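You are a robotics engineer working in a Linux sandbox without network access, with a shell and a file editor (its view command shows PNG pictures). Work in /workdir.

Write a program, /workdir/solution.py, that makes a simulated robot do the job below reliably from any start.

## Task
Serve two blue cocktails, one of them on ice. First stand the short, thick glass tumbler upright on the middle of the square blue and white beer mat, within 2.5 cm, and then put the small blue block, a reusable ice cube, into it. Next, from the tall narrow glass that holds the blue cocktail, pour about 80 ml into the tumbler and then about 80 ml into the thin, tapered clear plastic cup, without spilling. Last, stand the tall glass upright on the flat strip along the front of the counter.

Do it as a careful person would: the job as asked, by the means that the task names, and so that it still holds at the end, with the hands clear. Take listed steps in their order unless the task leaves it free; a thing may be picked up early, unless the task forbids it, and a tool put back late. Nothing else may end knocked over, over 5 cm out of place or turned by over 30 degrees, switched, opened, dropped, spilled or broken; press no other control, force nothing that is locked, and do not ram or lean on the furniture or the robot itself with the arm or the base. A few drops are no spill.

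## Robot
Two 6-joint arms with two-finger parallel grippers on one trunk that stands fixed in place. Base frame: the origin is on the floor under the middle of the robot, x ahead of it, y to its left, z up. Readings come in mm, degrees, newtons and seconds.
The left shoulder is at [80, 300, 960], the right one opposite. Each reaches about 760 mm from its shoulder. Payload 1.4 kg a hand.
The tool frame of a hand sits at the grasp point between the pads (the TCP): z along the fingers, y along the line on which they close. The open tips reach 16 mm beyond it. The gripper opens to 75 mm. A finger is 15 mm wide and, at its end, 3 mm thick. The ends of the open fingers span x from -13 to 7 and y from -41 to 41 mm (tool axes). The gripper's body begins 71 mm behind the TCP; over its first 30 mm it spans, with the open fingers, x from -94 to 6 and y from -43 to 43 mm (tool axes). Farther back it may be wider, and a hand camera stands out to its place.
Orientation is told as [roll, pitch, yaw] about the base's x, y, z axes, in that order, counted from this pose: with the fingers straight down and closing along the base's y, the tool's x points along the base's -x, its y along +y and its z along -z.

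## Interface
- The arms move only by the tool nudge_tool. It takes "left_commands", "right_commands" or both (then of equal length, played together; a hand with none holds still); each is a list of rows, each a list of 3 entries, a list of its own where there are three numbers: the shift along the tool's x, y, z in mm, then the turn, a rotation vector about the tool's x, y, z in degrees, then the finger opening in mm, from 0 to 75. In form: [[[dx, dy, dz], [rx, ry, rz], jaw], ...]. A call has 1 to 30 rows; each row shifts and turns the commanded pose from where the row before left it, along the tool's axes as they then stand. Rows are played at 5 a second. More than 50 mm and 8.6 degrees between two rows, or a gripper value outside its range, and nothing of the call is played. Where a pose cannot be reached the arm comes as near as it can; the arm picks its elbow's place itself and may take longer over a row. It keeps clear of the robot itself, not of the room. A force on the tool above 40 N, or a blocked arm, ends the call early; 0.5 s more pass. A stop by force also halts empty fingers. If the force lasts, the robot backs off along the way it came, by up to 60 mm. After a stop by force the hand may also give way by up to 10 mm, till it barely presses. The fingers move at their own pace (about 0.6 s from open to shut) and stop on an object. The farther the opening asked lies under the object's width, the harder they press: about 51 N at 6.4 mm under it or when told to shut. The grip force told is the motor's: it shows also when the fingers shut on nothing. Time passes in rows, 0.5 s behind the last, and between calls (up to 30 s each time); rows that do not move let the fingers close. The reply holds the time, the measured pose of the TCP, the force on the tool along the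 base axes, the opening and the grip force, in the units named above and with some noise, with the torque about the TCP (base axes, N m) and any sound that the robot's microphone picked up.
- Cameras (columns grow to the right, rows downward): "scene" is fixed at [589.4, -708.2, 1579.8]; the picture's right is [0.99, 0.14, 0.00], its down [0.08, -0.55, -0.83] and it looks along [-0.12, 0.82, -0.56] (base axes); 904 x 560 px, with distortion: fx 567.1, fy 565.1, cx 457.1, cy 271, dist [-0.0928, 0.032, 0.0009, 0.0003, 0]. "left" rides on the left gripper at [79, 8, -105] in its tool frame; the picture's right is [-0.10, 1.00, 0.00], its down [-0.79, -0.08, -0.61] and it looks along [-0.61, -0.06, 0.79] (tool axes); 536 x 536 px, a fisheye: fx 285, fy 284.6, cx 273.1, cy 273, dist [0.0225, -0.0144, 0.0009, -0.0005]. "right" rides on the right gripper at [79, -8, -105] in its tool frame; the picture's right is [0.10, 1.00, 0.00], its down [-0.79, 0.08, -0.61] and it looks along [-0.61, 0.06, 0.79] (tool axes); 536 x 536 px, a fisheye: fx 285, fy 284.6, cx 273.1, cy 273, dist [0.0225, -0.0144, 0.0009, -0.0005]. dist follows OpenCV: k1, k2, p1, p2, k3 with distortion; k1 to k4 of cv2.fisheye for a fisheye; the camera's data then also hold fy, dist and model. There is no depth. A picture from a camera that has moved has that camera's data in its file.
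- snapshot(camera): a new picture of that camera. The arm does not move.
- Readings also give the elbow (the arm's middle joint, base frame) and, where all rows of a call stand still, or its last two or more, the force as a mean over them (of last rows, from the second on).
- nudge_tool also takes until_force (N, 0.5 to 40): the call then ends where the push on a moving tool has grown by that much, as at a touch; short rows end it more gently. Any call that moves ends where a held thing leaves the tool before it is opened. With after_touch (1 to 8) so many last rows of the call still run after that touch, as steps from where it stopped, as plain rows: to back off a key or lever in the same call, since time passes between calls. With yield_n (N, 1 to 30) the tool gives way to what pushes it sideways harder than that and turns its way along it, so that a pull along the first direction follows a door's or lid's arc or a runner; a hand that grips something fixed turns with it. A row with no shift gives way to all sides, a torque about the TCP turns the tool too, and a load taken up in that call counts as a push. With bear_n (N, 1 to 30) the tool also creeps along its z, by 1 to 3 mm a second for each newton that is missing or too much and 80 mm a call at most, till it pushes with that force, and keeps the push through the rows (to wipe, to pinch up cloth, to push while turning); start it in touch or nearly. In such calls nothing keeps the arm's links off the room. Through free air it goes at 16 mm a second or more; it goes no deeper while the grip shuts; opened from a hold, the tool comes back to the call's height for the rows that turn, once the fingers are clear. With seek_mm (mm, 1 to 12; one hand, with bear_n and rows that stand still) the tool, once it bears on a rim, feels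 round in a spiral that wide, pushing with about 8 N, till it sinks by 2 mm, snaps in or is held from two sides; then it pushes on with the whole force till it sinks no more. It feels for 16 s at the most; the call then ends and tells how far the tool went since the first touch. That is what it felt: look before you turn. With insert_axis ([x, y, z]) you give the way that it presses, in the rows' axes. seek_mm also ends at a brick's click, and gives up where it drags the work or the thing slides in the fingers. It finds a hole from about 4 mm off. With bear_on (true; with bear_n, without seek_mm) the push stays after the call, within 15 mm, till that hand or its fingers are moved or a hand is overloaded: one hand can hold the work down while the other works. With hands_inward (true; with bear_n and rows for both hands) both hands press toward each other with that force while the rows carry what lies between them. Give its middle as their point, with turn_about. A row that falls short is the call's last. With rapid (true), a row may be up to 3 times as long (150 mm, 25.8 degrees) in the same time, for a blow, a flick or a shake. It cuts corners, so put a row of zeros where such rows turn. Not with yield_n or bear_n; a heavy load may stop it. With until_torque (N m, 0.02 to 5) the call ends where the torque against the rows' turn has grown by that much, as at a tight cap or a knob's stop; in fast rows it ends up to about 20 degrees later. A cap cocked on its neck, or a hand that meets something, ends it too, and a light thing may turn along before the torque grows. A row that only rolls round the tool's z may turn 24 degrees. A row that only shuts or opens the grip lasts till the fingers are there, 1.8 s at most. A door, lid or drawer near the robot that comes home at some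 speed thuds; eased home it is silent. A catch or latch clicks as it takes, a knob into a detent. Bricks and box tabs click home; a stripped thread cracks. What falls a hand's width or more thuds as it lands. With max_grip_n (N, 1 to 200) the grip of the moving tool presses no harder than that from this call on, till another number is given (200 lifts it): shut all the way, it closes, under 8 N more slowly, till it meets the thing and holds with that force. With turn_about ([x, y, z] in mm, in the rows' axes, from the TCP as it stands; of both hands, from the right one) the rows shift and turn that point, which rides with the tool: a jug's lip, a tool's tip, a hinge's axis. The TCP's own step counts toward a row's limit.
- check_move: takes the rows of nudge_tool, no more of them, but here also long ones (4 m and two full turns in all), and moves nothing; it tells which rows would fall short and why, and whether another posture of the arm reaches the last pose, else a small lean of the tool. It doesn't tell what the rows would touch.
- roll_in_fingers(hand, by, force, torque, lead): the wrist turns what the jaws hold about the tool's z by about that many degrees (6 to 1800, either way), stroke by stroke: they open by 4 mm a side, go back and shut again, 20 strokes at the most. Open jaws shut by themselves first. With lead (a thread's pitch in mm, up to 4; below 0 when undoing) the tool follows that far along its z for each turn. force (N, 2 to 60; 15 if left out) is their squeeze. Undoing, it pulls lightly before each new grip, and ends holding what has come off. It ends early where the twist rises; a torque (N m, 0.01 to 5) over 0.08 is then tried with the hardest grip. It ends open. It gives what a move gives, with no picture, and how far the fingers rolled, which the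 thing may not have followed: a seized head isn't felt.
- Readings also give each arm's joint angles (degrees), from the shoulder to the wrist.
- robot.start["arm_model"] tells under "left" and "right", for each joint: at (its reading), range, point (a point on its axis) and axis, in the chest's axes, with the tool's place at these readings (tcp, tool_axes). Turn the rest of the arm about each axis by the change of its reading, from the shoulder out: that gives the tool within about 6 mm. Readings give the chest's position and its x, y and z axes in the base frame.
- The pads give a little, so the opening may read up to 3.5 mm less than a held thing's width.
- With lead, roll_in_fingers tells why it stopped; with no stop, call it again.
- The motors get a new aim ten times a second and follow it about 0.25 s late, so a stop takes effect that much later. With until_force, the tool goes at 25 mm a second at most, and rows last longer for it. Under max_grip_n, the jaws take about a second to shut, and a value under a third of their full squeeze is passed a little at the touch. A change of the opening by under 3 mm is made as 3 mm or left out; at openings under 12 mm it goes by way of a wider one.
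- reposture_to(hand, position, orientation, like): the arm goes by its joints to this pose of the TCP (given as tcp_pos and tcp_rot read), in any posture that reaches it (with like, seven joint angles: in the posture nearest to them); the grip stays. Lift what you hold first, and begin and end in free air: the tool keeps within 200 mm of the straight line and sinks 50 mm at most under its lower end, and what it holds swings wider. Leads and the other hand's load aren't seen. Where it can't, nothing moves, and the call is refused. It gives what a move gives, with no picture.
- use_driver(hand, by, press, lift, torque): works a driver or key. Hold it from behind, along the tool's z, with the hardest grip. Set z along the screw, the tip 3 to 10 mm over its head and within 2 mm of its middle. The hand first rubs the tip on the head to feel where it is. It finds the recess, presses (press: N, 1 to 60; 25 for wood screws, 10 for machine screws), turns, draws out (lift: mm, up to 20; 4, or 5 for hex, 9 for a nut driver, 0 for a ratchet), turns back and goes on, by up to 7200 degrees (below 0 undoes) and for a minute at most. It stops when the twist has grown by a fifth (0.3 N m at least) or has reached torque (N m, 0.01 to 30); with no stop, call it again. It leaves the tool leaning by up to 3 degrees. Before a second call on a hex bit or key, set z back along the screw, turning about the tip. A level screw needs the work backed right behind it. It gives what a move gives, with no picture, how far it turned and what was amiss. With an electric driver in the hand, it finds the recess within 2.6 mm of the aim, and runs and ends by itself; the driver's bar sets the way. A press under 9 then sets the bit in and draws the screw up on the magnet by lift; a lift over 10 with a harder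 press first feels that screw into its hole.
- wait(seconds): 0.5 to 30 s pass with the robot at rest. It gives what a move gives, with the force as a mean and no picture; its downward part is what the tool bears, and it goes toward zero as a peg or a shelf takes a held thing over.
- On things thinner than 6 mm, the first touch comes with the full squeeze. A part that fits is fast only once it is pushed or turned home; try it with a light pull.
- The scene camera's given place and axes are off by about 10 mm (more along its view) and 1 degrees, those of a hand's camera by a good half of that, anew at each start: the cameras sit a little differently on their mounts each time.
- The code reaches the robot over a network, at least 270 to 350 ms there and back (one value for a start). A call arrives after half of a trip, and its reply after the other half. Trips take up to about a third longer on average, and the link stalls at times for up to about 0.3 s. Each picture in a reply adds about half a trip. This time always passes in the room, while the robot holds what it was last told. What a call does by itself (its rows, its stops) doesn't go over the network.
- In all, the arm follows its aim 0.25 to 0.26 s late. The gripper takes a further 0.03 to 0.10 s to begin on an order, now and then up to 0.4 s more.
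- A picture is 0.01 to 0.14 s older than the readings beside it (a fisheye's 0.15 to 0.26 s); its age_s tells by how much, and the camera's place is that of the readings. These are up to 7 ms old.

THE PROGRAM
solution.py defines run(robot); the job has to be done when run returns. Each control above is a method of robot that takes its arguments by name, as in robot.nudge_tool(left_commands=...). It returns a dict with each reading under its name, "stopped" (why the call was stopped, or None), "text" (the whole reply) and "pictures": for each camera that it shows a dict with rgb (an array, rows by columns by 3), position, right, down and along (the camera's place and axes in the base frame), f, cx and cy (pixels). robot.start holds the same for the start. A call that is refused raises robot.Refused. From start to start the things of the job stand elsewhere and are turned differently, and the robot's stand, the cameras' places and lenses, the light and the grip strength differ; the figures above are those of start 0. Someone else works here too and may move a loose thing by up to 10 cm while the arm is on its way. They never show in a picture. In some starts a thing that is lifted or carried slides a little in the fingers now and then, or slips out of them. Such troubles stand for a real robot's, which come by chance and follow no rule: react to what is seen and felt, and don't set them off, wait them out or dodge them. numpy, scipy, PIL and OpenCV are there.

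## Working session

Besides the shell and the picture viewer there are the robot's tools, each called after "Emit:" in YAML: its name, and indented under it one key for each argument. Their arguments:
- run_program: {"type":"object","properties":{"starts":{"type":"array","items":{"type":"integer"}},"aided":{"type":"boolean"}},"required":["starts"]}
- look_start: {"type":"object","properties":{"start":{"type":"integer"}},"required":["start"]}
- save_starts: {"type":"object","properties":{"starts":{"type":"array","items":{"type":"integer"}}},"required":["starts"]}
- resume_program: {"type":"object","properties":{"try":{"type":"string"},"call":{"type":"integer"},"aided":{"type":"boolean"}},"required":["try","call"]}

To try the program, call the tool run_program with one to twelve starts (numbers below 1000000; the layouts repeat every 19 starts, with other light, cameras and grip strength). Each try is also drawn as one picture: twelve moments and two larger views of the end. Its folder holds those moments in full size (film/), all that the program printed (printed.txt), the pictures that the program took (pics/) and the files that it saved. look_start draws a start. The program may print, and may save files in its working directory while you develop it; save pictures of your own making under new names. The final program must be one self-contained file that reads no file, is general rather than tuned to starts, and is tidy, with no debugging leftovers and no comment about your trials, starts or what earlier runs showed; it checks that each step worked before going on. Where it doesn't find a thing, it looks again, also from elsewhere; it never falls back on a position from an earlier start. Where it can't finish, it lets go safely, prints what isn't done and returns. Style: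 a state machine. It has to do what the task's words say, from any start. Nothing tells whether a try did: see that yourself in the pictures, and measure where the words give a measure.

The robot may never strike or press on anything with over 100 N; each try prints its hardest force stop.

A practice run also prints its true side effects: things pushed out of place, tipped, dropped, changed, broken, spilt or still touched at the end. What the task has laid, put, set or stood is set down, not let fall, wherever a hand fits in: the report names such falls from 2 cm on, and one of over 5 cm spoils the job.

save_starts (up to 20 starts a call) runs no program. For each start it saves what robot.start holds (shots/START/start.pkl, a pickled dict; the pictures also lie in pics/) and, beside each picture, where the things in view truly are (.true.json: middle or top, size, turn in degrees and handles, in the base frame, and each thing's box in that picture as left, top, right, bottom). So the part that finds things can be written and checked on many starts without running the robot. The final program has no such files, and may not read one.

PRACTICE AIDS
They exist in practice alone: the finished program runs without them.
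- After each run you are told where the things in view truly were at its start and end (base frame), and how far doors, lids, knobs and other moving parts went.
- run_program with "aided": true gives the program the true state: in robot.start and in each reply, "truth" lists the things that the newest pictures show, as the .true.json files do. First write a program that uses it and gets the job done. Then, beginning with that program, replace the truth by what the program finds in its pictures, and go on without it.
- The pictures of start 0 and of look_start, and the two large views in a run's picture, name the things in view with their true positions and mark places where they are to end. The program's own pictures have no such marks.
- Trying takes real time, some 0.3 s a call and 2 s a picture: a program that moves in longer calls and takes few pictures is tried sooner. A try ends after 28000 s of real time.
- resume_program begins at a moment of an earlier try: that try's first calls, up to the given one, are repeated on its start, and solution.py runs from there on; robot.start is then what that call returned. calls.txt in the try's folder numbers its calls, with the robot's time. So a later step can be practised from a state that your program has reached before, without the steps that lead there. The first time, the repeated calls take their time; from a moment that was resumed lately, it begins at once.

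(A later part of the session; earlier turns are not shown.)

View /tmp/a.png

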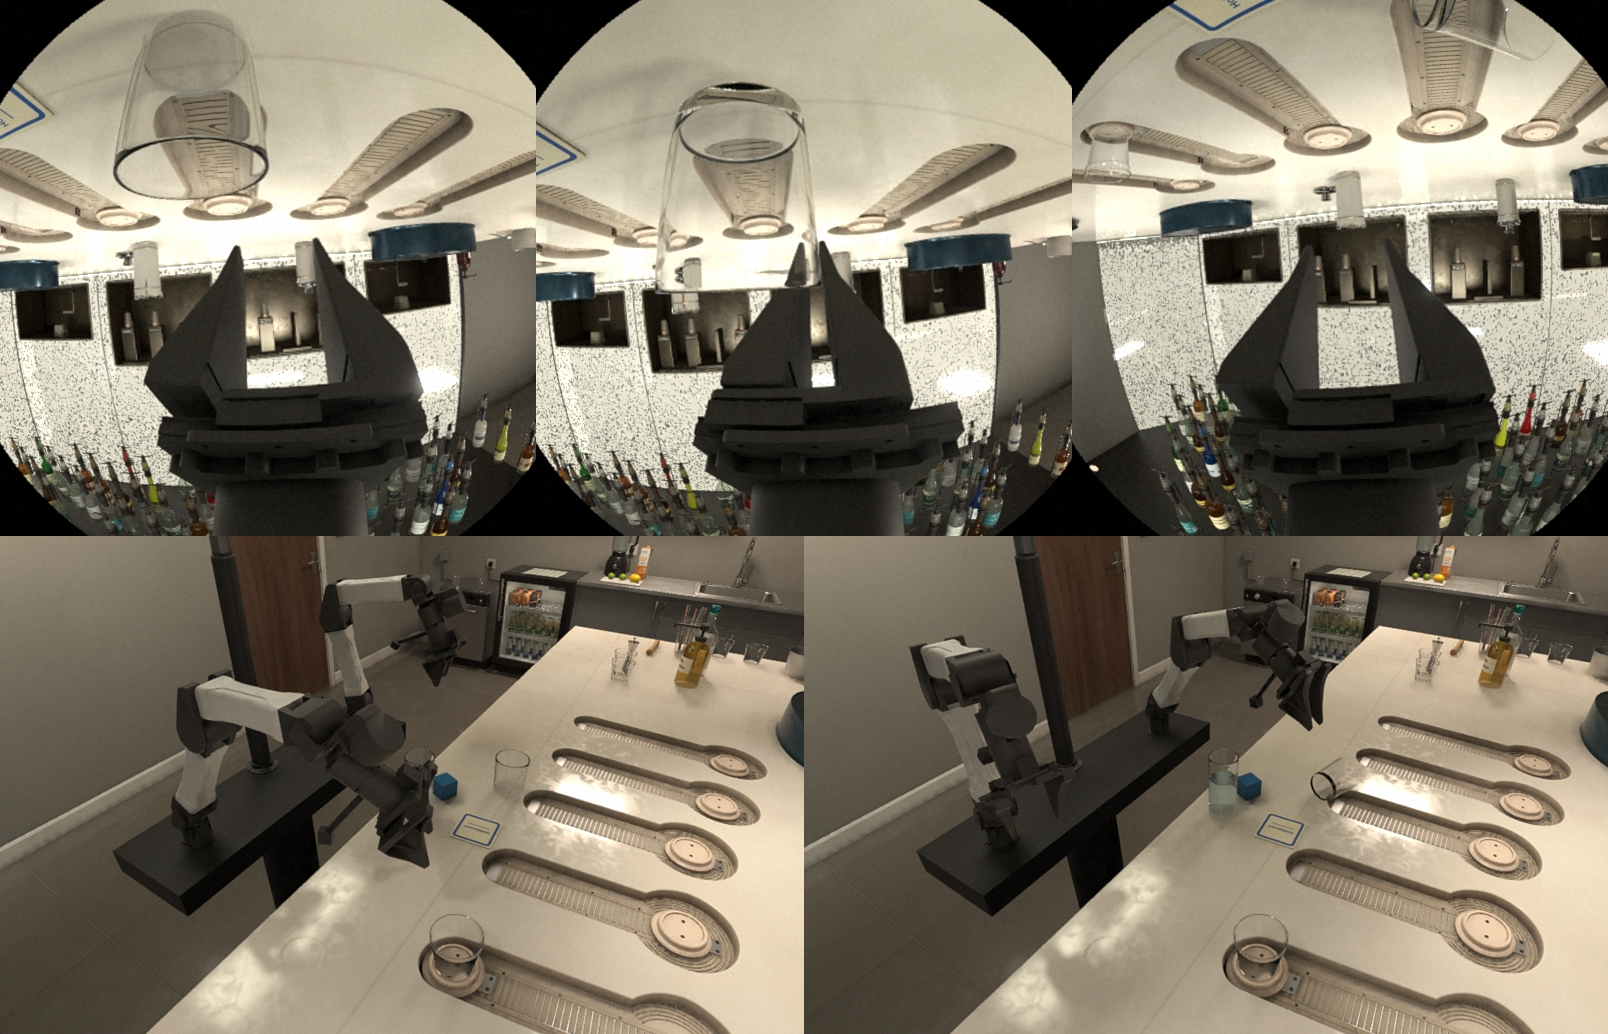

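```bash
cd /workdir/dev && cat carry.py; cat carry2.py | sed -n 14,30p; grep -n -E "lowest_view|farthest_view" ../src/c_shapes.py; export OMP_NUM_THREADS=1; python3 carry.py 0 2>&1 | tail -32
```

```text
"""how high and how near the edge loads are carried in dry runs"""
import fake,sys,io,contextlib,numpy as np
from fake import *
mod0=fake.module; ROWS=[]; LEGS=[]
def module2():
    m=mod0(); play=m.Hand.play; route=m.Planner.route
    def play2(h,positions,axes):
        if h.load:
            for p,A in zip(positions,axes):
                if True: p,A=h.arm.pose(h.arm.posture(p,A)[0]+h.arm.give(p,A,h.weight,h.centre))
                f=p+A@h.load.foot; ROWS.append((h.load.name,*f,h.load.tilt(A),TAG[0]))
        return play(h,positions,axes)
    m.Hand.play=play2
    for n in 'take_tumbler place_tumbler take_cube lower_cube take_glass aim_pour gauge_glass tip_glass stand_glass'.split():
        setattr(m.Job,n,(lambda f,n:lambda j:(TAG.__setitem__(0,n),f(j))[1])(getattr(m.Job,n),n))
    return m
TAG=['']; fake.module=module2
seed=int(sys.argv[1]); tot={}
for s in range(19):
    ROWS.clear(); out=io.StringIO()
    with contextlib.redirect_stdout(out): dry(s,np.random.default_rng(seed*100+s) if seed else None)
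    last=out.getvalue().splitlines()[-1]; edge=tplace(shot(s)[1]['plastic cup'])[0]-310
    line='%2d'%s
    for n in ('tumbler','cube','glass'):
        R=np.array([r[1:5] for r in ROWS if r[0]==n and r[5]!='tip_glass'])
        if not len(R): continue
        z=R[:,2]-900; x=R[:,0]-edge
        line+=' | %s %4.1fs high %4.1fs max %3.0f minx %3.0f'%(n[0],len(R)*.2,(z>48).sum()*.2,z.max(),x.min())
        t=tot.setdefault(n,np.zeros(3)); t+=[len(R)*.2,(z>48).sum()*.2,((x<50)&(z>48)).sum()*.2]
    print(line,last[last.index('t '):last.index('pics')],last[last.index('setbacks'):][:10],flush=True)
print({k:(v/19).round(1) for k,v in tot.items()})
    m.Planner.route=route2
    return m
fake.module=module2
for s in map(int,sys.argv[1:]):
    print(s,file=sys.stderr)
    with contextlib.redirect_stdout(io.StringIO()): dry(s,None)
12:    lowest_view = 20.0    # the least angle from above at which a hand's camera can measure it
13:    farthest_view = 460.0
45:        steep = unit(rays)[..., 2] > np.sin(np.radians(self.lowest_view - 2))
46:        return steep & (np.linalg.norm(rays, axis=-1) < self.farthest_view) | (not view.fisheye)
85:    slack, lowest_view, farthest_view, lifts = 0.8, 22.0, 380.0, (-18, -9, 0, 9, 18)
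129:    yaw_play, weight, lowest_view = 30.0, 0.8, 10.0
168:TUMBLER_FLOOR = Vessel(radius=33.0, height=9.0, ring=32.3, line_width=2.0, contrast=0.15, lowest_view=5.0)
 0 | t 11.6s high  4.0s max  75 minx  92 | c  9.6s high  6.8s max 129 minx  94 | g 42.0s high 33.6s max 200 minx  42 t 230  setbacks 0
 1 | t 10.2s high  0.6s max  58 minx 130 | c  9.4s high  6.4s max 129 minx  64 | g 41.4s high 32.6s max 200 minx  59 t 224  setbacks 0
 2 | t 14.6s high  7.2s max 108 minx 161 | c  9.8s high  6.4s max 124 minx  24 | g 56.0s high 35.8s max 200 minx  51 t 252  setbacks 0
 3 | t  9.2s high  0.4s max  52 minx 144 | c 10.2s high  7.0s max 124 minx  38 | g 35.8s high 26.6s max 200 minx  96 t 207  setbacks 0
 4 | t 11.2s high  0.6s max  58 minx  53 | c 10.0s high  6.8s max 137 minx  90 | g 43.2s high 34.4s max 198 minx  24 t 226  setbacks 0
 5 | t 12.4s high  5.6s max  82 minx  42 | c 10.8s high  7.4s max 144 minx  59 | g 41.8s high 33.2s max 197 minx  -5 t 220  setbacks 0
 6 | t 10.4s high  0.4s max  52 minx 190 | c 10.0s high  7.2s max 130 minx  70 | g 41.2s high 32.2s max 200 minx  56 t 231  setbacks 0
 7 | t 11.4s high  0.0s max  45 minx  88 | c 10.0s high  7.0s max 130 minx  43 | g 41.4s high 32.4s max 200 minx  14 t 230  setbacks 0
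 8 | t 10.0s high  0.0s max  47 minx 117 | c 10.4s high  7.4s max 149 minx  15 | g 42.8s high 33.6s max 201 minx  40 t 228  setbacks 0
 9 | t 12.6s high  5.2s max  77 minx  98 | c  9.8s high  6.8s max 136 minx  88 | g 41.6s high 33.0s max 200 minx  29 t 230  setbacks 0
10 | t 10.6s high  0.4s max  50 minx 105 | c 10.2s high  6.8s max 122 minx  46 | g 41.8s high 32.8s max 200 minx -37 t 227  setbacks 0
11 | t 10.0s high  0.4s max  53 minx  85 | c 10.0s high  7.0s max 142 minx  85 | g 43.0s high 33.4s max 200 minx  91 t 220  setbacks 0
12 | t 11.8s high  0.0s max  42 minx  68 | c  9.6s high  6.4s max 124 minx  53 | g 42.6s high 34.0s max 199 minx  19 t 229  setbacks 0
13 | t 10.4s high  0.4s max  53 minx  52 | c  9.8s high  6.6s max 123 minx  37 | g 42.4s high 33.8s max 199 minx -34 t 223  setbacks 0
14 | t 12.0s high  0.4s max  51 minx  44 | c 10.2s high  7.2s max 132 minx  31 | g 42.6s high 33.8s max 200 minx  22 t 232  setbacks 0
15 | t  9.6s high  2.2s max  71 minx 192 | c  9.4s high  6.6s max 141 minx  86 | g 59.2s high 39.8s max 200 minx  26 t 260  setbacks 0
16 | t 11.4s high  4.2s max  97 minx  57 | c 10.0s high  7.0s max 127 minx  68 | g 41.2s high 32.8s max 198 minx  -6 t 233  setbacks 0
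17 | t 11.2s high  4.0s max  76 minx  29 | c  9.4s high  6.2s max 124 minx  44 | g 42.4s high 34.0s max 196 minx -13 t 218  setbacks 0
18 | t  9.4s high  0.4s max  52 minx  95 | c 10.4s high  7.6s max 134 minx  35 | g 39.4s high 30.6s max 200 minx  52 t 209  setbacks 0
{'tumbler': array([11.1,  1.9,  0.1]), 'cube': array([9.9, 6.9, 0.2]), 'glass': array([43.3, 33.3,  8.2])}
```

```bash
cd /workdir && cat src/c_shapes.py src/d_fingers.py
```

```text
# ---------------------------------------------------------------- shapes and their outlines

class Shape:
    """A thing standing on the counter. Its place is (x, y, z of its foot, yaw)."""

    channel = "dark"
    line_width = 0.0      # width of the line that is traced; 0 for a step edge
    contrast = 0.1        # a response of this size counts as clearly seen
    radius = height = foot = weight = 0.0
    lowest_view = 20.0    # the least angle from above at which a hand's camera can measure it
    farthest_view = 460.0
    lifts = (-16, 0, 16)  # the seeming heights at which a hand's camera seeks it
    yaws, yaw_play = (0.0,), 0.001
    slack = 2.0           # pixels by which a searched place may miss the line

    def outline(self, eye):
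        """Points and tangents of the outline, in the thing's own axes, seen from `eye`."""
        raise NotImplementedError

    def hull(self):
        """Points on an upright cylinder around the thing, in its own axes."""
        angles, heights = combinations(np.arange(12) * 30.0, np.linspace(0, self.height, 2 + int(self.height / 40)))
        return self.radius * heading(angles) + heights[:, None] * UP

    def flank(self, view, foot):
        """Pixels from the middle of the traced line to its clear background."""
        return 0.5 * self.line_width / view.pixel_size(foot + self.height * UP) + 1.6 if self.line_width else 1.0

    def response(self, before, here, after):
        return here - (before + after) / 2 if self.line_width else before - after

    def clearness(self, before, here, after):
        strength = here - np.maximum(before, after) if self.line_width else before - after
        return np.clip(strength / self.contrast, 0, 1)

    def marks(self, view, pixels, normals, traced):
        """How surely the outline shows at each of its fitted pixels."""
        return traced

    def measurable(self, view, places):
        """Whether a camera is near and high enough for measuring the thing at some places."""
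        rays = view.position - places[..., :3] - self.height * UP
        steep = unit(rays)[..., 2] > np.sin(np.radians(self.lowest_view - 2))
        return steep & (np.linalg.norm(rays, axis=-1) < self.farthest_view) | (not view.fisheye)

    def reaches(self, view):
        """How far to look for the outline in each round of a fit, in pixels."""
        return (8, 5, 3, 2, 1.5) if view.fisheye else (3, 2, 1.5)

    def scores(self, view, places):
        return line_scores(view, self, places, self.slack)

    def candidates(self, view, region, heights, count=5):
        """The most promising and mutually distinct places in a region."""
        step = 1.6 * self.slack * view.pixel_size(at_height(region.mean(0), heights[0] + self.height))
        places = np.stack(combinations(*(np.arange(*span, step) for span in region.T), heights, self.yaws), 1)
        places = places[view.sees(view.project(places[:, :3] + self.height * UP)) & self.measurable(view, places)]
        if not len(places):
            return []
        scores, best = self.scores(view, places), []
        for _ in range(count):
            best.append(places[np.argmax(scores)])
            scores[np.linalg.norm(places[:, :3] - best[-1][:3], axis=1) < 9] = -1
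        return best


class Vessel(Shape):
    """A glass or cup, recognised by the dark ring of its rim."""

    def __init__(self, radius, height, ring, line_width, contrast, **traits):
        self.radius, self.height, self.ring = radius, height, ring
        self.line_width, self.contrast = line_width, contrast
        vars(self).update(traits)

    def outline(self, eye, count=72):
        angles = np.arange(count) * 360.0 / count
        return self.ring * heading(angles) + (self.height - 0.5) * UP, heading(angles + 90)


class Cup(Vessel):
    """The plastic cup. Its thin rim shows dark or bright, and it may stand in the bright collar of a carrier."""

    slack, lowest_view, farthest_view, lifts = 0.8, 22.0, 380.0, (-18, -9, 0, 9, 18)

    def __init__(self):
        super().__init__(radius=41.0, height=75.0, ring=41.0, line_width=1.2, contrast=0.05, foot=-5.0)
        self.collar = Vessel(radius=34.0, height=4.0, ring=33.5, line_width=4.0, contrast=0.05, channel="bright")

    def response(self, before, here, after):
        return np.abs(here - (before + after) / 2)

    def clearness(self, before, here, after):
        strength = np.maximum(here - np.maximum(before, after), 0.7 * (np.minimum(before, after) - here))
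        return np.clip(strength / self.contrast, 0, 1)

    def marks(self, view, pixels, normals, traced):
        """Only a thin dark line that lies right on the ring counts, and best so on an even ground."""
        steps = np.arange(-20, 21) / 4
        profile = profiles(view, self, pixels, normals, steps, np.arange(-3, 4))
        before, here, after = profile[:, 1:26], profile[:, 8:33], profile[:, 15:40]
        best = np.arange(len(pixels)), np.argmax(here - (before + after) / 2, 1)
        marks = (np.abs(best[1] - 12) <= 3) * np.clip((here - np.maximum(before, after))[best] / 0.02, 0, 1)
        return (0.12 + marks * np.where(np.abs(profile[:, 0] - profile[:, -1]) < 0.15, 1, 0.5)) * view.sees(pixels)

    def scores(self, view, places):
        return line_scores(view, self, places, self.slack) + 0.5 * line_scores(view, self.collar, places, 1.5)


class Mat(Shape):
    """The beer mat, recognised by its printed blue frame."""

    channel, line_width, contrast = "blue", 5.0, 0.12
    radius, height, frame = 66.0, 2.0, 39.3
    yaws, yaw_play, slack = np.arange(8) * 11.25, 30.0, 3.5

    def outline(self, eye):
        out = heading(np.repeat(np.arange(4) * 90.0, 12))
        along = np.cross(UP, out)
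        return self.frame * out + np.tile(np.linspace(-31, 31, 12), 4)[:, None] * along + self.height * UP, along


class Cube(Shape):
    """The ice cube, recognised by its blue silhouette."""

    channel, contrast = "not red", 0.12
    radius, height, half, rounding = 32.0, 45.0, 22.5, 2.3
    yaw_play, weight, lowest_view = 30.0, 0.8, 10.0

    def outline(self, eye):
        middle, core = self.half * UP, self.half - self.rounding
        points, tangents = [], []
        for i, j in itertools.combinations(range(3), 2):
            for a, b in itertools.product((-1, 1), repeat=2):
                first, second = a * np.eye(3)[i], b * np.eye(3)[j]
                facing = [(eye - middle) @ n > self.half for n in (first, second)]
                if facing[0] == facing[1]:
                    continue
                along, edge = np.cross(first, second), middle + core * (first + second)
                out = unit(np.cross(along, edge - eye))
                if out @ (first + second) < 0:
                    along, out = -along, -out
                points.append(edge + self.rounding * out + np.linspace(-18, 18, 12)[:, None] * along)
                tangents.append(np.tile(-along, (12, 1)))
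        return np.concatenate(points), np.concatenate(tangents)

    def candidates(self, view, region, heights, count=3):
        """Places under the blue patches that are nearest in size to the cube, each at several yaws."""
        blue = cv2.morphologyEx((view.channels["blue"] > 0.17) * view.usable, cv2.MORPH_OPEN, np.ones((7, 7)))
        _, _, stats, middles = cv2.connectedComponentsWithStats(blue)
        patches = []
        for area, ray in zip(stats[1:, 4], view.rays(middles[1:])):
            middle = view.position + ray * (heights.mean() + self.half - view.position[2]) / ray[2]
            misfit = abs(np.log(area * view.pixel_size(middle) ** 2 / 3000))
            if ray[2] < 0 and misfit < 1.2 and np.all((region[0] < middle[:2]) & (middle[:2] < region[1])):
                patches.append((misfit, *middle))
        return [np.array([x, y, z - self.half, yaw]) for _, x, y, z in sorted(patches)[:count] for yaw in (0, 30, 60)]

    def hull(self):
        return np.stack(combinations(*[np.linspace(-self.half, self.half, 3)] * 3), 1) + self.half * UP

    def reaches(self, view):
        return (14, 8, 4, 2, 1.5) if view.fisheye else (5, 3, 2, 1.5)


TUMBLER = Vessel(radius=40.0, height=92.0, ring=38.8, line_width=2.8, contrast=0.15, weight=2.6)
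TUMBLER_FLOOR = Vessel(radius=33.0, height=9.0, ring=32.3, line_width=2.0, contrast=0.15, lowest_view=5.0)
GLASS = Vessel(radius=32.0, height=150.0, ring=31.0, line_width=2.0, contrast=0.15, weight=5.2)
CUP, MAT, CUBE = Cup(), Mat(), Cube()
SHAPES = {"mat": MAT, "cube": CUBE, "glass": GLASS, "tumbler": TUMBLER, "cup": CUP}


def profiles(view, shape, pixels, normals, steps, spread=(-1, 0, 1)):
    """The picture across an outline at each of its pixels, averaged a little way along it."""
    path = pixels[:, None] + steps[None, :, None] * normals[:, None]
    return np.mean([sample(view.channels[shape.channel], path + k * across(normals)[:, None]) for k in spread], 0)


def trace(view, shape, pixels, normals, reach, flank):
    """For each outline point: the offset along its normal to the best line or edge, and how clear that is."""
    side = int(round(2 * flank))
    steps = np.arange(-int(2 * reach) - 2 * side - 1, int(2 * reach) + 2 * side + 2) / 2
    profile = profiles(view, shape, pixels, normals, steps)
    triple, steps = (profile[:, :-2 * side], profile[:, side:-side], profile[:, 2 * side:]), steps[side:-side]
    response, clearness = shape.response(*triple), shape.clearness(*triple)
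    merit = response * (0.3 + clearness) * (1 - 0.3 * (steps / (reach + 1)) ** 2)
    best = np.arange(len(pixels)), side + np.argmax(merit[:, side:-side], 1)
    near = np.abs(steps - steps[best[1], None]) <= side / 2 + 0.5
    mass = near * (np.maximum(response - 0.4 * response[best][:, None], 0) + 1e-9)
    return mass @ steps / mass.sum(1), clearness[best] * view.sees(pixels)


def solve(residuals, start, weights, spread, centre, scale):
    """Robust least squares; each unknown is also drawn to `centre`. Returns the unknowns and their covariance."""
    x = np.array(start, float)
    for _ in range(4):
        r = residuals(x)
        slope = np.stack([(residuals(x + 0.01 * e) - r) / 0.01 for e in np.eye(len(x))], 1)
        w = weights / (1 + (r / scale) ** 2) ** 2 / scale ** 2
        covariance = np.linalg.inv(slope.T @ (slope * w[:, None]) + np.diag(spread ** -2.0))
        x -= covariance @ (slope.T @ (w * r) + (x - centre) * spread ** -2.0)
    return x, covariance


class Sighting(NamedTuple):
    place: np.ndarray        # x, y, z of the foot, yaw
    tilt: np.ndarray         # seeming tilt about x and y
    covariance: np.ndarray   # of x, y, z and the tilt
    score: float             # share of the visible outline that was found


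def fit_outline(view, shape, pose_for, start, spread, reaches):
    """Fits the unknowns from which pose_for() makes a shape's foot and axes to the shape's outline in a picture.

    Returns them, their covariance and the share of the visible outline that was found.
    """
    x = start

    def pixels_for(local, x):
        return view.project(posed(local, *pose_for(x)))

    for reach in reaches:
        foot, axes = pose_for(x)
        local, tangents = shape.outline((view.position - foot) @ axes)
        pixels = pixels_for(local, x)
        normals = across(pixels_for(local + 0.1 * tangents, x) - pixels)
        offsets, weights = trace(view, shape, pixels, normals, reach, shape.flank(view, foot))
        targets = pixels + offsets[:, None] * normals

        def residuals(x):
            return dot(pixels_for(local, x) - targets, normals)

        x, covariance = solve(residuals, x, weights, spread, start, 0.5 + 0.3 * reach)
    marks = shape.marks(view, pixels_for(local, x), normals, weights * (np.abs(residuals(x)) < 1.0))
    return x, covariance, float(marks.sum() / max(np.sum(view.sees(pixels)), 0.7 * len(pixels)))


def fit(view, shape, place):
    """Fits a standing shape to a picture. It may seem raised and tilted, as from a camera whose pose is off."""
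    def pose_for(x):
        axes = turn([x[4], x[5], 0]) @ turn([0, 0, x[3]])
        return x[:3] + shape.height * (UP - axes[:, 2]), axes

    spread = np.array([50, 50, 20, shape.yaw_play, view.tilt_play, view.tilt_play], float)
    x, covariance, score = fit_outline(view, shape, pose_for, np.r_[place, 0.0, 0.0], spread, shape.reaches(view))
    return Sighting(x[:4], x[4:], np.delete(np.delete(covariance, 3, 0), 3, 1), score)


def line_maps(view, shape, flank, slack, window):
    """How clearly a line runs through each pixel of a window, for twelve directions."""
    (left, top), (right, bottom) = window
    image = view.channels[shape.channel][top:bottom, left:right]
    maps = []

    def shifted(picture, by):
        return cv2.warpAffine(picture, np.float32([[1, 0, by[0]], [0, 1, by[1]]]), picture.shape[::-1],
                              borderMode=cv2.BORDER_REPLICATE)

    for normal in heading(np.arange(12) * 15.0)[:, :2]:
        along = 1.3 * np.array([normal[1], -normal[0]])
        smooth = (image + shifted(image, along) + shifted(image, -along)) / 3
        ridge = shape.clearness(shifted(smooth, -flank * normal), smooth, shifted(smooth, flank * normal))
        maps.append(np.max([shifted(ridge, k * normal) for k in np.linspace(-slack, slack, 2 * int(slack) + 3)], 0))
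    return np.stack(maps) * view.usable[top:bottom, left:right]


def line_scores(view, shape, places, slack):
    """How much of a shape that is drawn in lines shows at each of many places."""
    local, tangents = (part[::2].astype(np.float32) for part in shape.outline(None))
    forward, left = (heading(places[:, 3:] + k).astype(np.float32) for k in (0, 90))
    pixels = view.project(places[:, None, :3].astype(np.float32) + local[:, :1] * forward + local[:, 1:2] * left
                          + local[:, 2:] * UP.astype(np.float32))
    along = np.roll(pixels, -1, 1) - np.roll(pixels, 1, 1)
    direction = np.rint(np.degrees(np.arctan2(along[..., 0], -along[..., 1])) / 15).astype(int) % 12
    index = np.clip(np.rint(pixels).astype(int), 0, view.size - 1)
    window = np.maximum(index.min((0, 1)) - 8, 0), np.minimum(index.max((0, 1)) + 8, view.size)
    maps = line_maps(view, shape, shape.flank(view, np.median(places, 0)[:3]), slack, window)
    index -= window[0]
    return maps[direction, index[..., 1], index[..., 0]].mean(1)


def find(view, shape, region, lifts, leeway, expected=None):
    """Sightings of an upright shape within a region ((x, y) to (x, y)) or at an expected place, the best first.

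    It is sought at the given `lifts` above its true height, and may turn out to seem `leeway` above or below it.
    """
    level = COUNTER + shape.foot
    places = shape.candidates(view, np.array(region, float), level + np.array(lifts, float))
    if expected is not None:
        places.append(expected)
    sightings = [fit(view, shape, place) for place in places]
    return sorted((s for s in sightings
                   if abs(s.place[2] - level) < leeway and np.hypot(*s.tilt) < 11 and shape.measurable(view, s.place)),
                  key=lambda s: 0.15 * abs(s.place[2] - level) / leeway - s.score)


# ---------------------------------------------------------------- the gripper's own shape

# The outline of one finger as its camera sees it: x, y from the pad, z in tool axes.
FINGER_EDGE = np.array([[6, 21.7, -45], [6, 7.4, -10.8], [6, 2.7, 16], [6, 0, 16], [-6.7, 0, 16], [-35.8, 0, -25]])
FINGER = np.array([[x, y, z] for z, wide, thick in ((16, -7, 3), (2, -17, 5.5), (-11, -26, 7.5), (-25, -42, 13),
                                                    (-48, -90, 23), (-71, -94, 25))
                   for x in (6, (6 + wide) / 2, wide) for y in (0, thick)], float)
PALM = np.stack(combinations(np.linspace(-94, 8, 5), np.linspace(-48, 48, 5), (-62, -101)), 1)
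# Balls (x, y, z, radius) around the gripper's motor, the camera and the camera's bracket.
BALLS = np.array([[-44, 0, -120, 40], [-44, 0, -160, 42], [79, 0, -105, 18], [50, 0, -117, 14], [20, 0, -128, 14.0]])
MIRROR = np.array([1, -1, 1])


class Silhouette(Shape):
    channel, contrast = "shade", 0.25


def both_fingers(points, opening):
    points = points + [0, opening / 2, 0]
    return np.concatenate([points, points * MIRROR])


def find_mount(view, opening):
    """How a hand's camera is shifted and turned on its mount, from the fingers in a view posed in tool axes.

    Also returns the share of the fingers' outline that was found.
    """
    counts = (10, 6, 2, 4, 10)
    edges = list(zip(FINGER_EDGE, FINGER_EDGE[1:], counts))
    points = both_fingers(np.concatenate([np.linspace(a, b, n + 2)[1:-1] for a, b, n in edges]), opening)
    tangents = np.concatenate([np.tile(unit(b - a), (n, 1)) for a, b, n in edges])
    tangents = np.concatenate([tangents, -tangents * MIRROR])

    def pixels_for(x, points=points):
        return view.lens((points - view.position - x[:3]) @ view.axes @ turn(x[3:]))

    x = np.zeros(6)
    normals = across(pixels_for(x, points + 0.1 * tangents) - pixels_for(x))
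    shifts = np.stack(combinations(*[np.arange(-16, 16.1, 2)] * 3), 1)
    pixels, dark = view.lens((points - view.position - shifts[:, None]) @ view.axes), view.channels["dark"]
    steps = sample(dark, pixels - 2.5 * normals) - sample(dark, pixels + 2.5 * normals)
    x[:3] = shifts[np.argmax(np.clip(steps, -0.5, 0.5).mean(1))]
    for reach in (5, 3, 2):
        pixels = pixels_for(x)
        offsets, weights = trace(view, Silhouette(), pixels, normals, reach, 1.0)
        targets = pixels + offsets[:, None] * normals

        def residuals(x):
            return dot(pixels_for(x) - targets, normals)

        x, _ = solve(residuals, x, weights, np.array([6, 6, 6, 0.4, 0.4, 0.4]), np.zeros(6), 0.5 + 0.3 * reach)
    return x[:3], turn(x[3:]), float(np.mean(weights * (np.abs(residuals(x)) < 1.0)))
```

```bash
cd /workdir/dev && export OMP_NUM_THREADS=1; python3 carry2.py 0 2 5 9 15 16 17 2>&1 | cut -c1-220
```

```text
0
    left pitch 48.0 side 37.0 [488. 273.  30.] > [482. 205.  75.] > [514.  22.  74.] > [496.  22.  70.] ease 33 clear 25
    strip 532 {'mat': array([515., -81.]), 'cube': array([526.,  64.]), 'glass': array([ 598., -195.]), 'cup': array([ 700., -205.])}
    left pitch 48.0 side 37.0 [496.  22.  70.] > [493.  -5.  77.] > [491. -49.  65.] > [515. -81.  32.] ease 27 clear 25
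2
    right pitch 51.0 side -37.0 [594. -20.  30.] > [ 579. -101.  109.] > [ 578. -264.  108.] > [ 615. -231.   41.] ease 25 clear 17
    strip 509 {'mat': array([ 561., -169.]), 'cube': array([414.,  22.]), 'glass': array([ 466., -213.]), 'cup': array([ 700., -305.])}
    right pitch 51.0 side -37.0 [ 615. -231.   41.] > [ 593. -263.  107.] > [ 566. -172.  109.] > [ 561. -169.   32.] ease 9 clear 17
5
    right pitch 54.0 side 37.0 [589.  22.  30.] > [561. -12.  73.] > [496. -83.  76.] > [466. -89.  66.] ease 30 clear 21
    strip 528 {'mat': array([ 449., -241.]), 'cube': array([ 454., -112.]), 'glass': array([ 621., -466.]), 'cup': array([ 700., -305.])}
    right pitch 54.0 side 37.0 [466. -89.  66.] > [505. -89.  83.] > [ 463. -233.   74.] > [ 449. -241.   32.] ease 38 clear 21
9
    left pitch 48.0 side 38.0 [498. 126.  30.] > [487. 135.  66.] > [529.  85.  78.] > [571.  22.  73.] ease 18 clear 28
    strip 532 {'mat': array([528., -72.]), 'cube': array([513.,  22.]), 'glass': array([ 589., -229.]), 'cup': array([ 700., -255.])}
    left pitch 48.0 side 38.0 [571.  22.  73.] > [508.  -6.  76.] > [499. -97.  73.] > [528. -72.  32.] ease 10 clear 20
15
    left pitch 51.0 side -38.0 [602. 187.  30.] > [602. 166.  37.] > [603. 108.  56.] > [604.  64.  72.] ease 18 clear 30
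    strip 534 {'mat': array([597.,  12.]), 'cube': array([476.,  92.]), 'glass': array([459.,  -1.]), 'cup': array([ 700., -305.])}
    left pitch 51.0 side -38.0 [604.  64.  72.] > [603.  59.  68.] > [598.  19.  37.] > [597.  12.  32.] ease 18 clear 32
16
    left pitch 48.0 side -38.0 [602. 145.  30.] > [597. 129.  94.] > [486. -54.  95.] > [480. -52.  98.] ease 15 clear 30
    strip 540 {'mat': array([ 458., -142.]), 'cube': array([498.,  82.]), 'glass': array([ 600., -247.]), 'cup': array([ 700., -105.])}
    left pitch 48.0 side -38.0 [480. -52.  98.] > [477. -65.  88.] > [ 459. -137.   35.] > [ 458. -142.   32.] ease 25 clear 32
17
    right pitch 44.0 side 37.0 [484.  73.  30.] > [462.  51.  77.] > [ 425. -190.   75.] > [ 434. -196.   60.] ease 19 clear 19
    strip 476 {'mat': array([ 435., -233.]), 'cube': array([ 461., -112.]), 'glass': array([ 522., -380.]), 'cup': array([ 700., -355.])}
    right pitch 44.0 side 37.0 [ 434. -196.   60.] > [ 434. -203.   54.] > [ 435. -230.   34.] > [ 435. -233.   32.] ease 44 clear 19
```

```bash
cd /workdir; cmp solution.py /tmp/sol_027.py && echo "solution = 027"; diff -r src /tmp/src_027 && echo "src = 027"
```

```text
solution = 027
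src = 027
```

```bash
cd /workdir && python3 - <<'EOF'
p='src/h_plan.py'; s=open(p).read()
s=s.replace('''        positions = eyes - axes @ hand.mount[0]
        positions, axes = np.concatenate''','''        positions = eyes - axes @ hand.mount[0]
        if hand.load:   # half of the tries neither raise nor lower it
            positions[::2, 2] = near[0][2]
        positions, axes = np.concatenate''')
s=s.replace('''            costs += way / 100 + hazards / 40
''','''            costs += way / 100 + hazards / 40 + np.minimum(hazards, 40) / 8
''')
open(p,'w').write(s)
EOF
cd dev; export OMP_NUM_THREADS=1; (python3 carry.py 0 > /tmp/c0.txt 2>&1 & python3 carry2.py 0 2 5 9 15 16 17 > /tmp/c1.txt 2>&1; wait); cat /tmp/c0.txt; grep -v strip /tmp/c1.txt | cut -c1-200
```

```text
 0 | t 12.0s high  0.0s max  44 minx  98 | c  9.6s high  6.8s max 133 minx 125 | g 42.0s high 33.6s max 200 minx  25 t 229  setbacks 0
 1 | t 10.4s high  0.6s max  58 minx 141 | c 10.0s high  6.8s max 123 minx  57 | g 41.4s high 32.4s max 200 minx  59 t 225  setbacks 0
 2 | t 10.6s high  0.6s max  54 minx 133 | c 10.2s high  6.8s max 123 minx  24 | g 55.2s high 35.6s max 200 minx  53 t 247  setbacks 0
 3 | t  9.2s high  0.4s max  52 minx 144 | c 11.2s high  8.0s max 123 minx  38 | g 38.2s high 29.2s max 200 minx  62 t 211  setbacks 0
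 4 | t 12.8s high  3.4s max  83 minx  73 | c  9.4s high  6.2s max 145 minx  90 | g 42.4s high 33.6s max 198 minx  29 t 227  setbacks 0
 5 | t 12.2s high  4.8s max 104 minx  42 | c 10.2s high  6.8s max 133 minx  59 | g 43.4s high 34.4s max 197 minx   3 t 220  setbacks 0
 6 | t 11.0s high  0.4s max  52 minx 190 | c 10.0s high  7.2s max 130 minx  70 | g 41.6s high 32.8s max 200 minx  56 t 232  setbacks 0
 7 | t 10.8s high  0.0s max  45 minx  88 | c 10.0s high  7.0s max 130 minx  43 | g 42.6s high 33.8s max 200 minx   8 t 231  setbacks 0
 8 | t 10.0s high  0.0s max  47 minx 117 | c 10.4s high  7.4s max 149 minx  15 | g 46.4s high 37.2s max 201 minx  25 t 232  setbacks 0
 9 | t 12.8s high  2.4s max  72 minx 104 | c 10.8s high  8.0s max 130 minx  91 | g 41.2s high 32.8s max 200 minx  49 t 231  setbacks 0
10 | t 10.6s high  0.4s max  50 minx 105 | c 11.4s high  8.0s max 125 minx  46 | g 43.0s high 33.8s max 200 minx -37 t 229  setbacks 0
11 | t 10.2s high  0.4s max  53 minx  85 | c 10.2s high  7.2s max 153 minx  85 | g 43.2s high 34.0s max 200 minx  93 t 219  setbacks 0
12 | t 12.2s high  0.0s max  42 minx  68 | c  9.6s high  6.4s max 123 minx  54 | g 43.4s high 34.8s max 199 minx  30 t 231  setbacks 0
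13 | t 10.0s high  0.4s max  53 minx  56 | c 10.0s high  6.6s max 122 minx  37 | g 42.8s high 34.2s max 199 minx -34 t 223  setbacks 0
14 | t  9.6s high  0.4s max  51 minx 108 | c 11.4s high  8.4s max 123 minx  31 | g 40.2s high 31.4s max 200 minx  27 t 228  setbacks 0
15 | t  9.4s high  0.4s max  53 minx 184 | c  9.4s high  6.6s max 141 minx  86 | g 59.0s high 39.6s max 200 minx  26 t 259  setbacks 0
16 | t 11.4s high  0.4s max  51 minx  57 | c 10.0s high  7.0s max 135 minx  68 | g 40.8s high 32.4s max 198 minx  -6 t 233  setbacks 0
17 | t 11.0s high  3.0s max  78 minx  34 | c 13.2s high  8.8s max 118 minx  33 | g 42.4s high 33.8s max 196 minx -26 t 225  setbacks 1
18 | t  9.4s high  0.4s max  52 minx  95 | c 11.2s high  8.2s max 142 minx  33 | g 41.6s high 33.0s max 200 minx  53 t 212  setbacks 0
{'tumbler': array([10.8,  1. ,  0.1]), 'cube': array([10.4,  7.3,  0.4]), 'glass': array([43.7, 33.8,  8.4])}
0
    left pitch 48.0 side 37.0 [488. 273.  30.] > [563. 262.  30.] > [637.  51.  25.] > [603.   1.  32.] ease 3 clear 23
    left pitch 48.0 side 37.0 [603.   1.  32.] > [572. -45.  32.] > [540. -80.  32.] > [515. -81.  32.] ease 9 clear 24
2
    right pitch 51.0 side -37.0 [594. -20.  30.] > [591. -21.  30.] > [529. -35.  32.] > [523. -36.  32.] ease 21 clear 30
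    right pitch 51.0 side -37.0 [523. -36.  32.] > [530. -59.  32.] > [ 553. -142.   32.] > [ 561. -169.   32.] ease 21 clear 29
5
    right pitch 54.0 side 37.0 [589.  22.  30.] > [570.  12.  39.] > [472. -48.  83.] > [461. -56.  88.] ease 13 clear 30
    right pitch 54.0 side 37.0 [461. -56.  88.] > [464. -99.  89.] > [ 495. -211.  105.] > [ 449. -241.   32.] ease 13 clear 32
9
    left pitch 48.0 side 38.0 [498. 126.  30.] > [551. 129.  28.] > [618.  62.  28.] > [614.  35.  32.] ease 14 clear 25
    left pitch 48.0 side 38.0 [614.  35.  32.] > [608.  66.  74.] > [493. -85.  74.] > [528. -72.  32.] ease 5 clear 20
15
    left pitch 51.0 side -38.0 [602. 187.  30.] > [598. 174.  30.] > [585. 136.  31.] > [576. 107.  32.] ease 50 clear 24
    left pitch 51.0 side -38.0 [576. 107.  32.] > [578.  98.  32.] > [594.  25.  32.] > [597.  12.  32.] ease 26 clear 24
16
    left pitch 48.0 side -38.0 [602. 145.  30.] > [622. 102.  30.] > [551. -48.  31.] > [ 472. -104.   32.] ease 15 clear 28
    left pitch 48.0 side -38.0 [ 472. -104.   32.] > [ 470. -110.   32.] > [ 459. -140.   32.] > [ 458. -142.   32.] ease 26 clear 32
17
    right pitch 44.0 side 37.0 [484.  73.  30.] > [436. -37.  79.] > [ 427. -197.   77.] > [ 446. -235.   32.] ease 27 clear 30
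    right pitch 44.0 side 37.0 [ 446. -235.   32.] > [ 444. -235.   32.] > [ 436. -233.   32.] > [ 435. -233.   32.] ease 51 clear 32
```

```bash
cd /workdir/dev; export OMP_NUM_THREADS=1; cat > /tmp/one.py <<'EOF'
import sys; sys.path.insert(0,'/workdir/dev')
import fake
for s in map(int,sys.argv[1:]): fake.dry(s)
EOF
python3 /tmp/one.py 17 2>&1 | cut -c1-400; L=cube python3 carry2.py 17 2>&1 | cut -c1-200; grep -n "RANDOM" ../src/*.py | head
```

```text
Setback: the right hand has no free way
Poured into the tumbler: 78 ml
Poured into the cup: 80 ml
17 t 225 pics 33 cpu 5.5 ['tumbler:r44', 'cube:r17', 'fall 15', 'glass:r75'] setbacks 1 {'tumbler': 78, 'cup': 80} {'mat': [435.0, -233.0], 'cube': [461.0, -112.0], 'glass': [522.0, -380.0], 'tumbler': [484.0, 73.0], 'cup': [700.0, -355.0]}
17
    right pitch 17.0 side -0.0 [ 461. -112.   30.] > [ 454. -123.   46.] > [ 446. -135.   63.] > [ 438. -144.   76.] ease 8 clear 19
    strip 476 {'mat': array([ 435., -233.]), 'glass': array([ 522., -380.]), 'cup': array([ 700., -355.]), 'tumbler': array([ 435., -233.])}
    right pitch 17.0 side -0.0 [ 438. -144.   76.] > [ 438. -144.   75.] > [ 429. -139.   65.] > [ 424. -135.   58.] ease 8 clear 19
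    right pitch 17.0 side -0.0 [ 424. -135.   58.] > [ 429. -115.   64.] > [ 425. -156.  118.] > [ 435. -233.  110.] ease 1 clear 18
../src/a_head.py:15:RANDOM = np.random.default_rng(0)
../src/h_plan.py:175:        shape, draw = SHAPES[name], RANDOM.uniform
../src/h_plan.py:208:        start, draw = hand.aim, RANDOM.uniform
../src/i_level.py:87:            guesses = RANDOM.multivariate_normal(mean, spread, count)
```

```bash
cd /workdir/dev; sed -n 1,7p util.py; export OMP_NUM_THREADS=1 OPENBLAS_NUM_THREADS=1; (for k in 1 2; do python3 carry.py $k; done > /tmp/c0.txt 2>&1 & for k in 3 4; do python3 carry.py $k; done > /tmp/c1.txt 2>&1; wait); cat /tmp/c0.txt /tmp/c1.txt | awk '/tumbler/ || $8>65 || $NF>0' | cut -c1-160
```

```text
import sys,os,json,glob,pickle,time,types
import numpy as np, cv2
np.set_printoptions(precision=2,suppress=True,linewidth=220)
def build(upto='zz'):
    fs=[f for f in sorted(glob.glob('/workdir/src/*.py')) if os.path.basename(f)<=upto]
    return ''.join(open(f).read() for f in fs)
def module(upto='zz'):
 0 | t 14.0s high  5.0s max  73 minx  80 | c  9.6s high  6.8s max 122 minx 125 | g 41.6s high 33.2s max 200 minx  34 t 232  setbacks 0
 2 | t 15.0s high  7.2s max 106 minx 161 | c  9.6s high  6.4s max 123 minx  56 | g 55.2s high 35.8s max 200 minx  65 t 252  setbacks 0
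 4 | t 12.4s high  3.0s max  82 minx  73 | c  9.6s high  6.4s max 144 minx  90 | g 41.6s high 33.2s max 198 minx  29 t 219  setbacks 0
 5 | t 12.2s high  3.6s max  76 minx  42 | c  9.6s high  6.4s max 134 minx  59 | g 44.2s high 35.6s max 197 minx   4 t 219  setbacks 0
 9 | t 16.8s high  3.2s max  73 minx 108 | c 10.6s high  7.8s max 131 minx 102 | g 41.0s high 32.4s max 200 minx  36 t 239  setbacks 2
12 | t 12.8s high  3.4s max  77 minx  27 | c  9.6s high  6.2s max 123 minx  28 | g 40.4s high 31.8s max 198 minx -17 t 227  setbacks 0
{'tumbler': array([11.5,  1.6,  0. ]), 'cube': array([9.9, 6.8, 0.5]), 'glass': array([43.7, 33.8,  8.2])}
 0 | t 12.8s high  3.6s max  82 minx  98 | c  9.8s high  7.0s max 122 minx 133 | g 42.4s high 33.6s max 200 minx  60 t 233  setbacks 0
 2 | t 12.8s high  3.4s max 108 minx 184 | c 11.4s high  8.6s max 165 minx  24 | g 40.8s high 31.8s max 200 minx  73 t 215  setbacks 0
 4 | t 12.6s high  3.2s max  75 minx  73 | c  9.4s high  6.2s max 125 minx  90 | g 42.4s high 33.6s max 198 minx  24 t 227  setbacks 0
 9 | t 12.8s high  2.4s max  72 minx 104 | c 10.8s high  8.0s max 130 minx  91 | g 40.4s high 31.6s max 200 minx  49 t 230  setbacks 0
{'tumbler': array([11.2,  0.9,  0. ]), 'cube': array([10.3,  7.2,  0.7]), 'glass': array([43.2, 33.7,  7.7])}
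 0 | t 11.6s high  3.0s max  83 minx  65 | c  9.2s high  6.0s max 129 minx  75 | g 41.8s high 33.4s max 199 minx -13 t 227  setbacks 0
 4 | t 12.8s high  3.2s max  75 minx  73 | c  9.4s high  6.2s max 125 minx  90 | g 42.0s high 33.2s max 198 minx  24 t 226  setbacks 0
 5 | t 12.2s high  4.8s max 104 minx  42 | c 10.2s high  6.8s max 133 minx  59 | g 43.6s high 34.4s max 197 minx   3 t 221  setbacks 0
 9 | t 12.0s high  3.4s max  76 minx  92 | c  9.6s high  6.6s max 128 minx  89 | g 43.4s high 35.0s max 199 minx  28 t 233  setbacks 0
12 | t 12.4s high  3.6s max  75 minx  44 | c 10.0s high  6.8s max 123 minx  22 | g 41.8s high 33.2s max 198 minx -21 t 230  setbacks 0
{'tumbler': array([10.8,  1.3,  0. ]), 'cube': array([10.1,  6.9,  0.2]), 'glass': array([43.1, 33.7,  9.2])}
 2 | t 14.0s high  6.2s max 107 minx 161 | c  9.8s high  6.6s max 123 minx 113 | g 56.2s high 36.8s max 200 minx  76 t 252  setbacks 0
 4 | t 12.4s high  3.0s max  82 minx  73 | c  9.4s high  6.2s max 125 minx  90 | g 42.0s high 33.2s max 198 minx  24 t 226  setbacks 0
 5 | t 11.6s high  4.4s max  76 minx  43 | c 10.6s high  7.2s max 131 minx  59 | g 41.4s high 32.8s max 197 minx  -7 t 215  setbacks 0
 9 | t 11.8s high  3.0s max  77 minx 105 | c  9.8s high  6.8s max 124 minx 119 | g 42.6s high 33.8s max 200 minx  59 t 221  setbacks 0
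17 | t 13.0s high  3.2s max  77 minx  28 | c 11.0s high  7.8s max 131 minx  45 | g 44.0s high 35.4s max 196 minx -13 t 227  setbacks 0
{'tumbler': array([11. ,  1.2,  0. ]), 'cube': array([10. ,  7. ,  0.2]), 'glass': array([43.8, 33.9,  9.2])}
```

```bash
cd /workdir; ls; cmp solution.py /tmp/sol_027.py && echo same; diff -r src /tmp/src_027; wc -l src/*.py solution.py
```

```text
__pycache__
dev
pics
runs
shots
solution.py
src
start0
summ.py
same
diff -r src/h_plan.py /tmp/src_027/h_plan.py
185,186d184
<         if hand.load:   # half of the tries neither raise nor lower it
<             positions[::2, 2] = near[0][2]
200c198
<             costs += way / 100 + hazards / 40 + np.minimum(hazards, 40) / 8
---
>             costs += way / 100 + hazards / 40
    80 src/a_head.py
    88 src/b_view.py
   295 src/c_shapes.py
    54 src/d_fingers.py
    76 src/e_arm.py
   244 src/f_hand.py
   116 src/g_map.py
   247 src/h_plan.py
   148 src/i_level.py
   291 src/j_crew.py
   355 src/k_job.py
  1992 solution.py
  3986 total
```

```bash
cd /workdir/dev; N=1 P=0.3 timeout 560 python3 -u fuzz.py 0 57 2>&1 | tail -70
```

```text
2 40 note: aside 1 ['lower_cube'] steps 29 shifts 0
18 56 note: aside 1 ['lower_cube'] steps 33 shifts 0
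```

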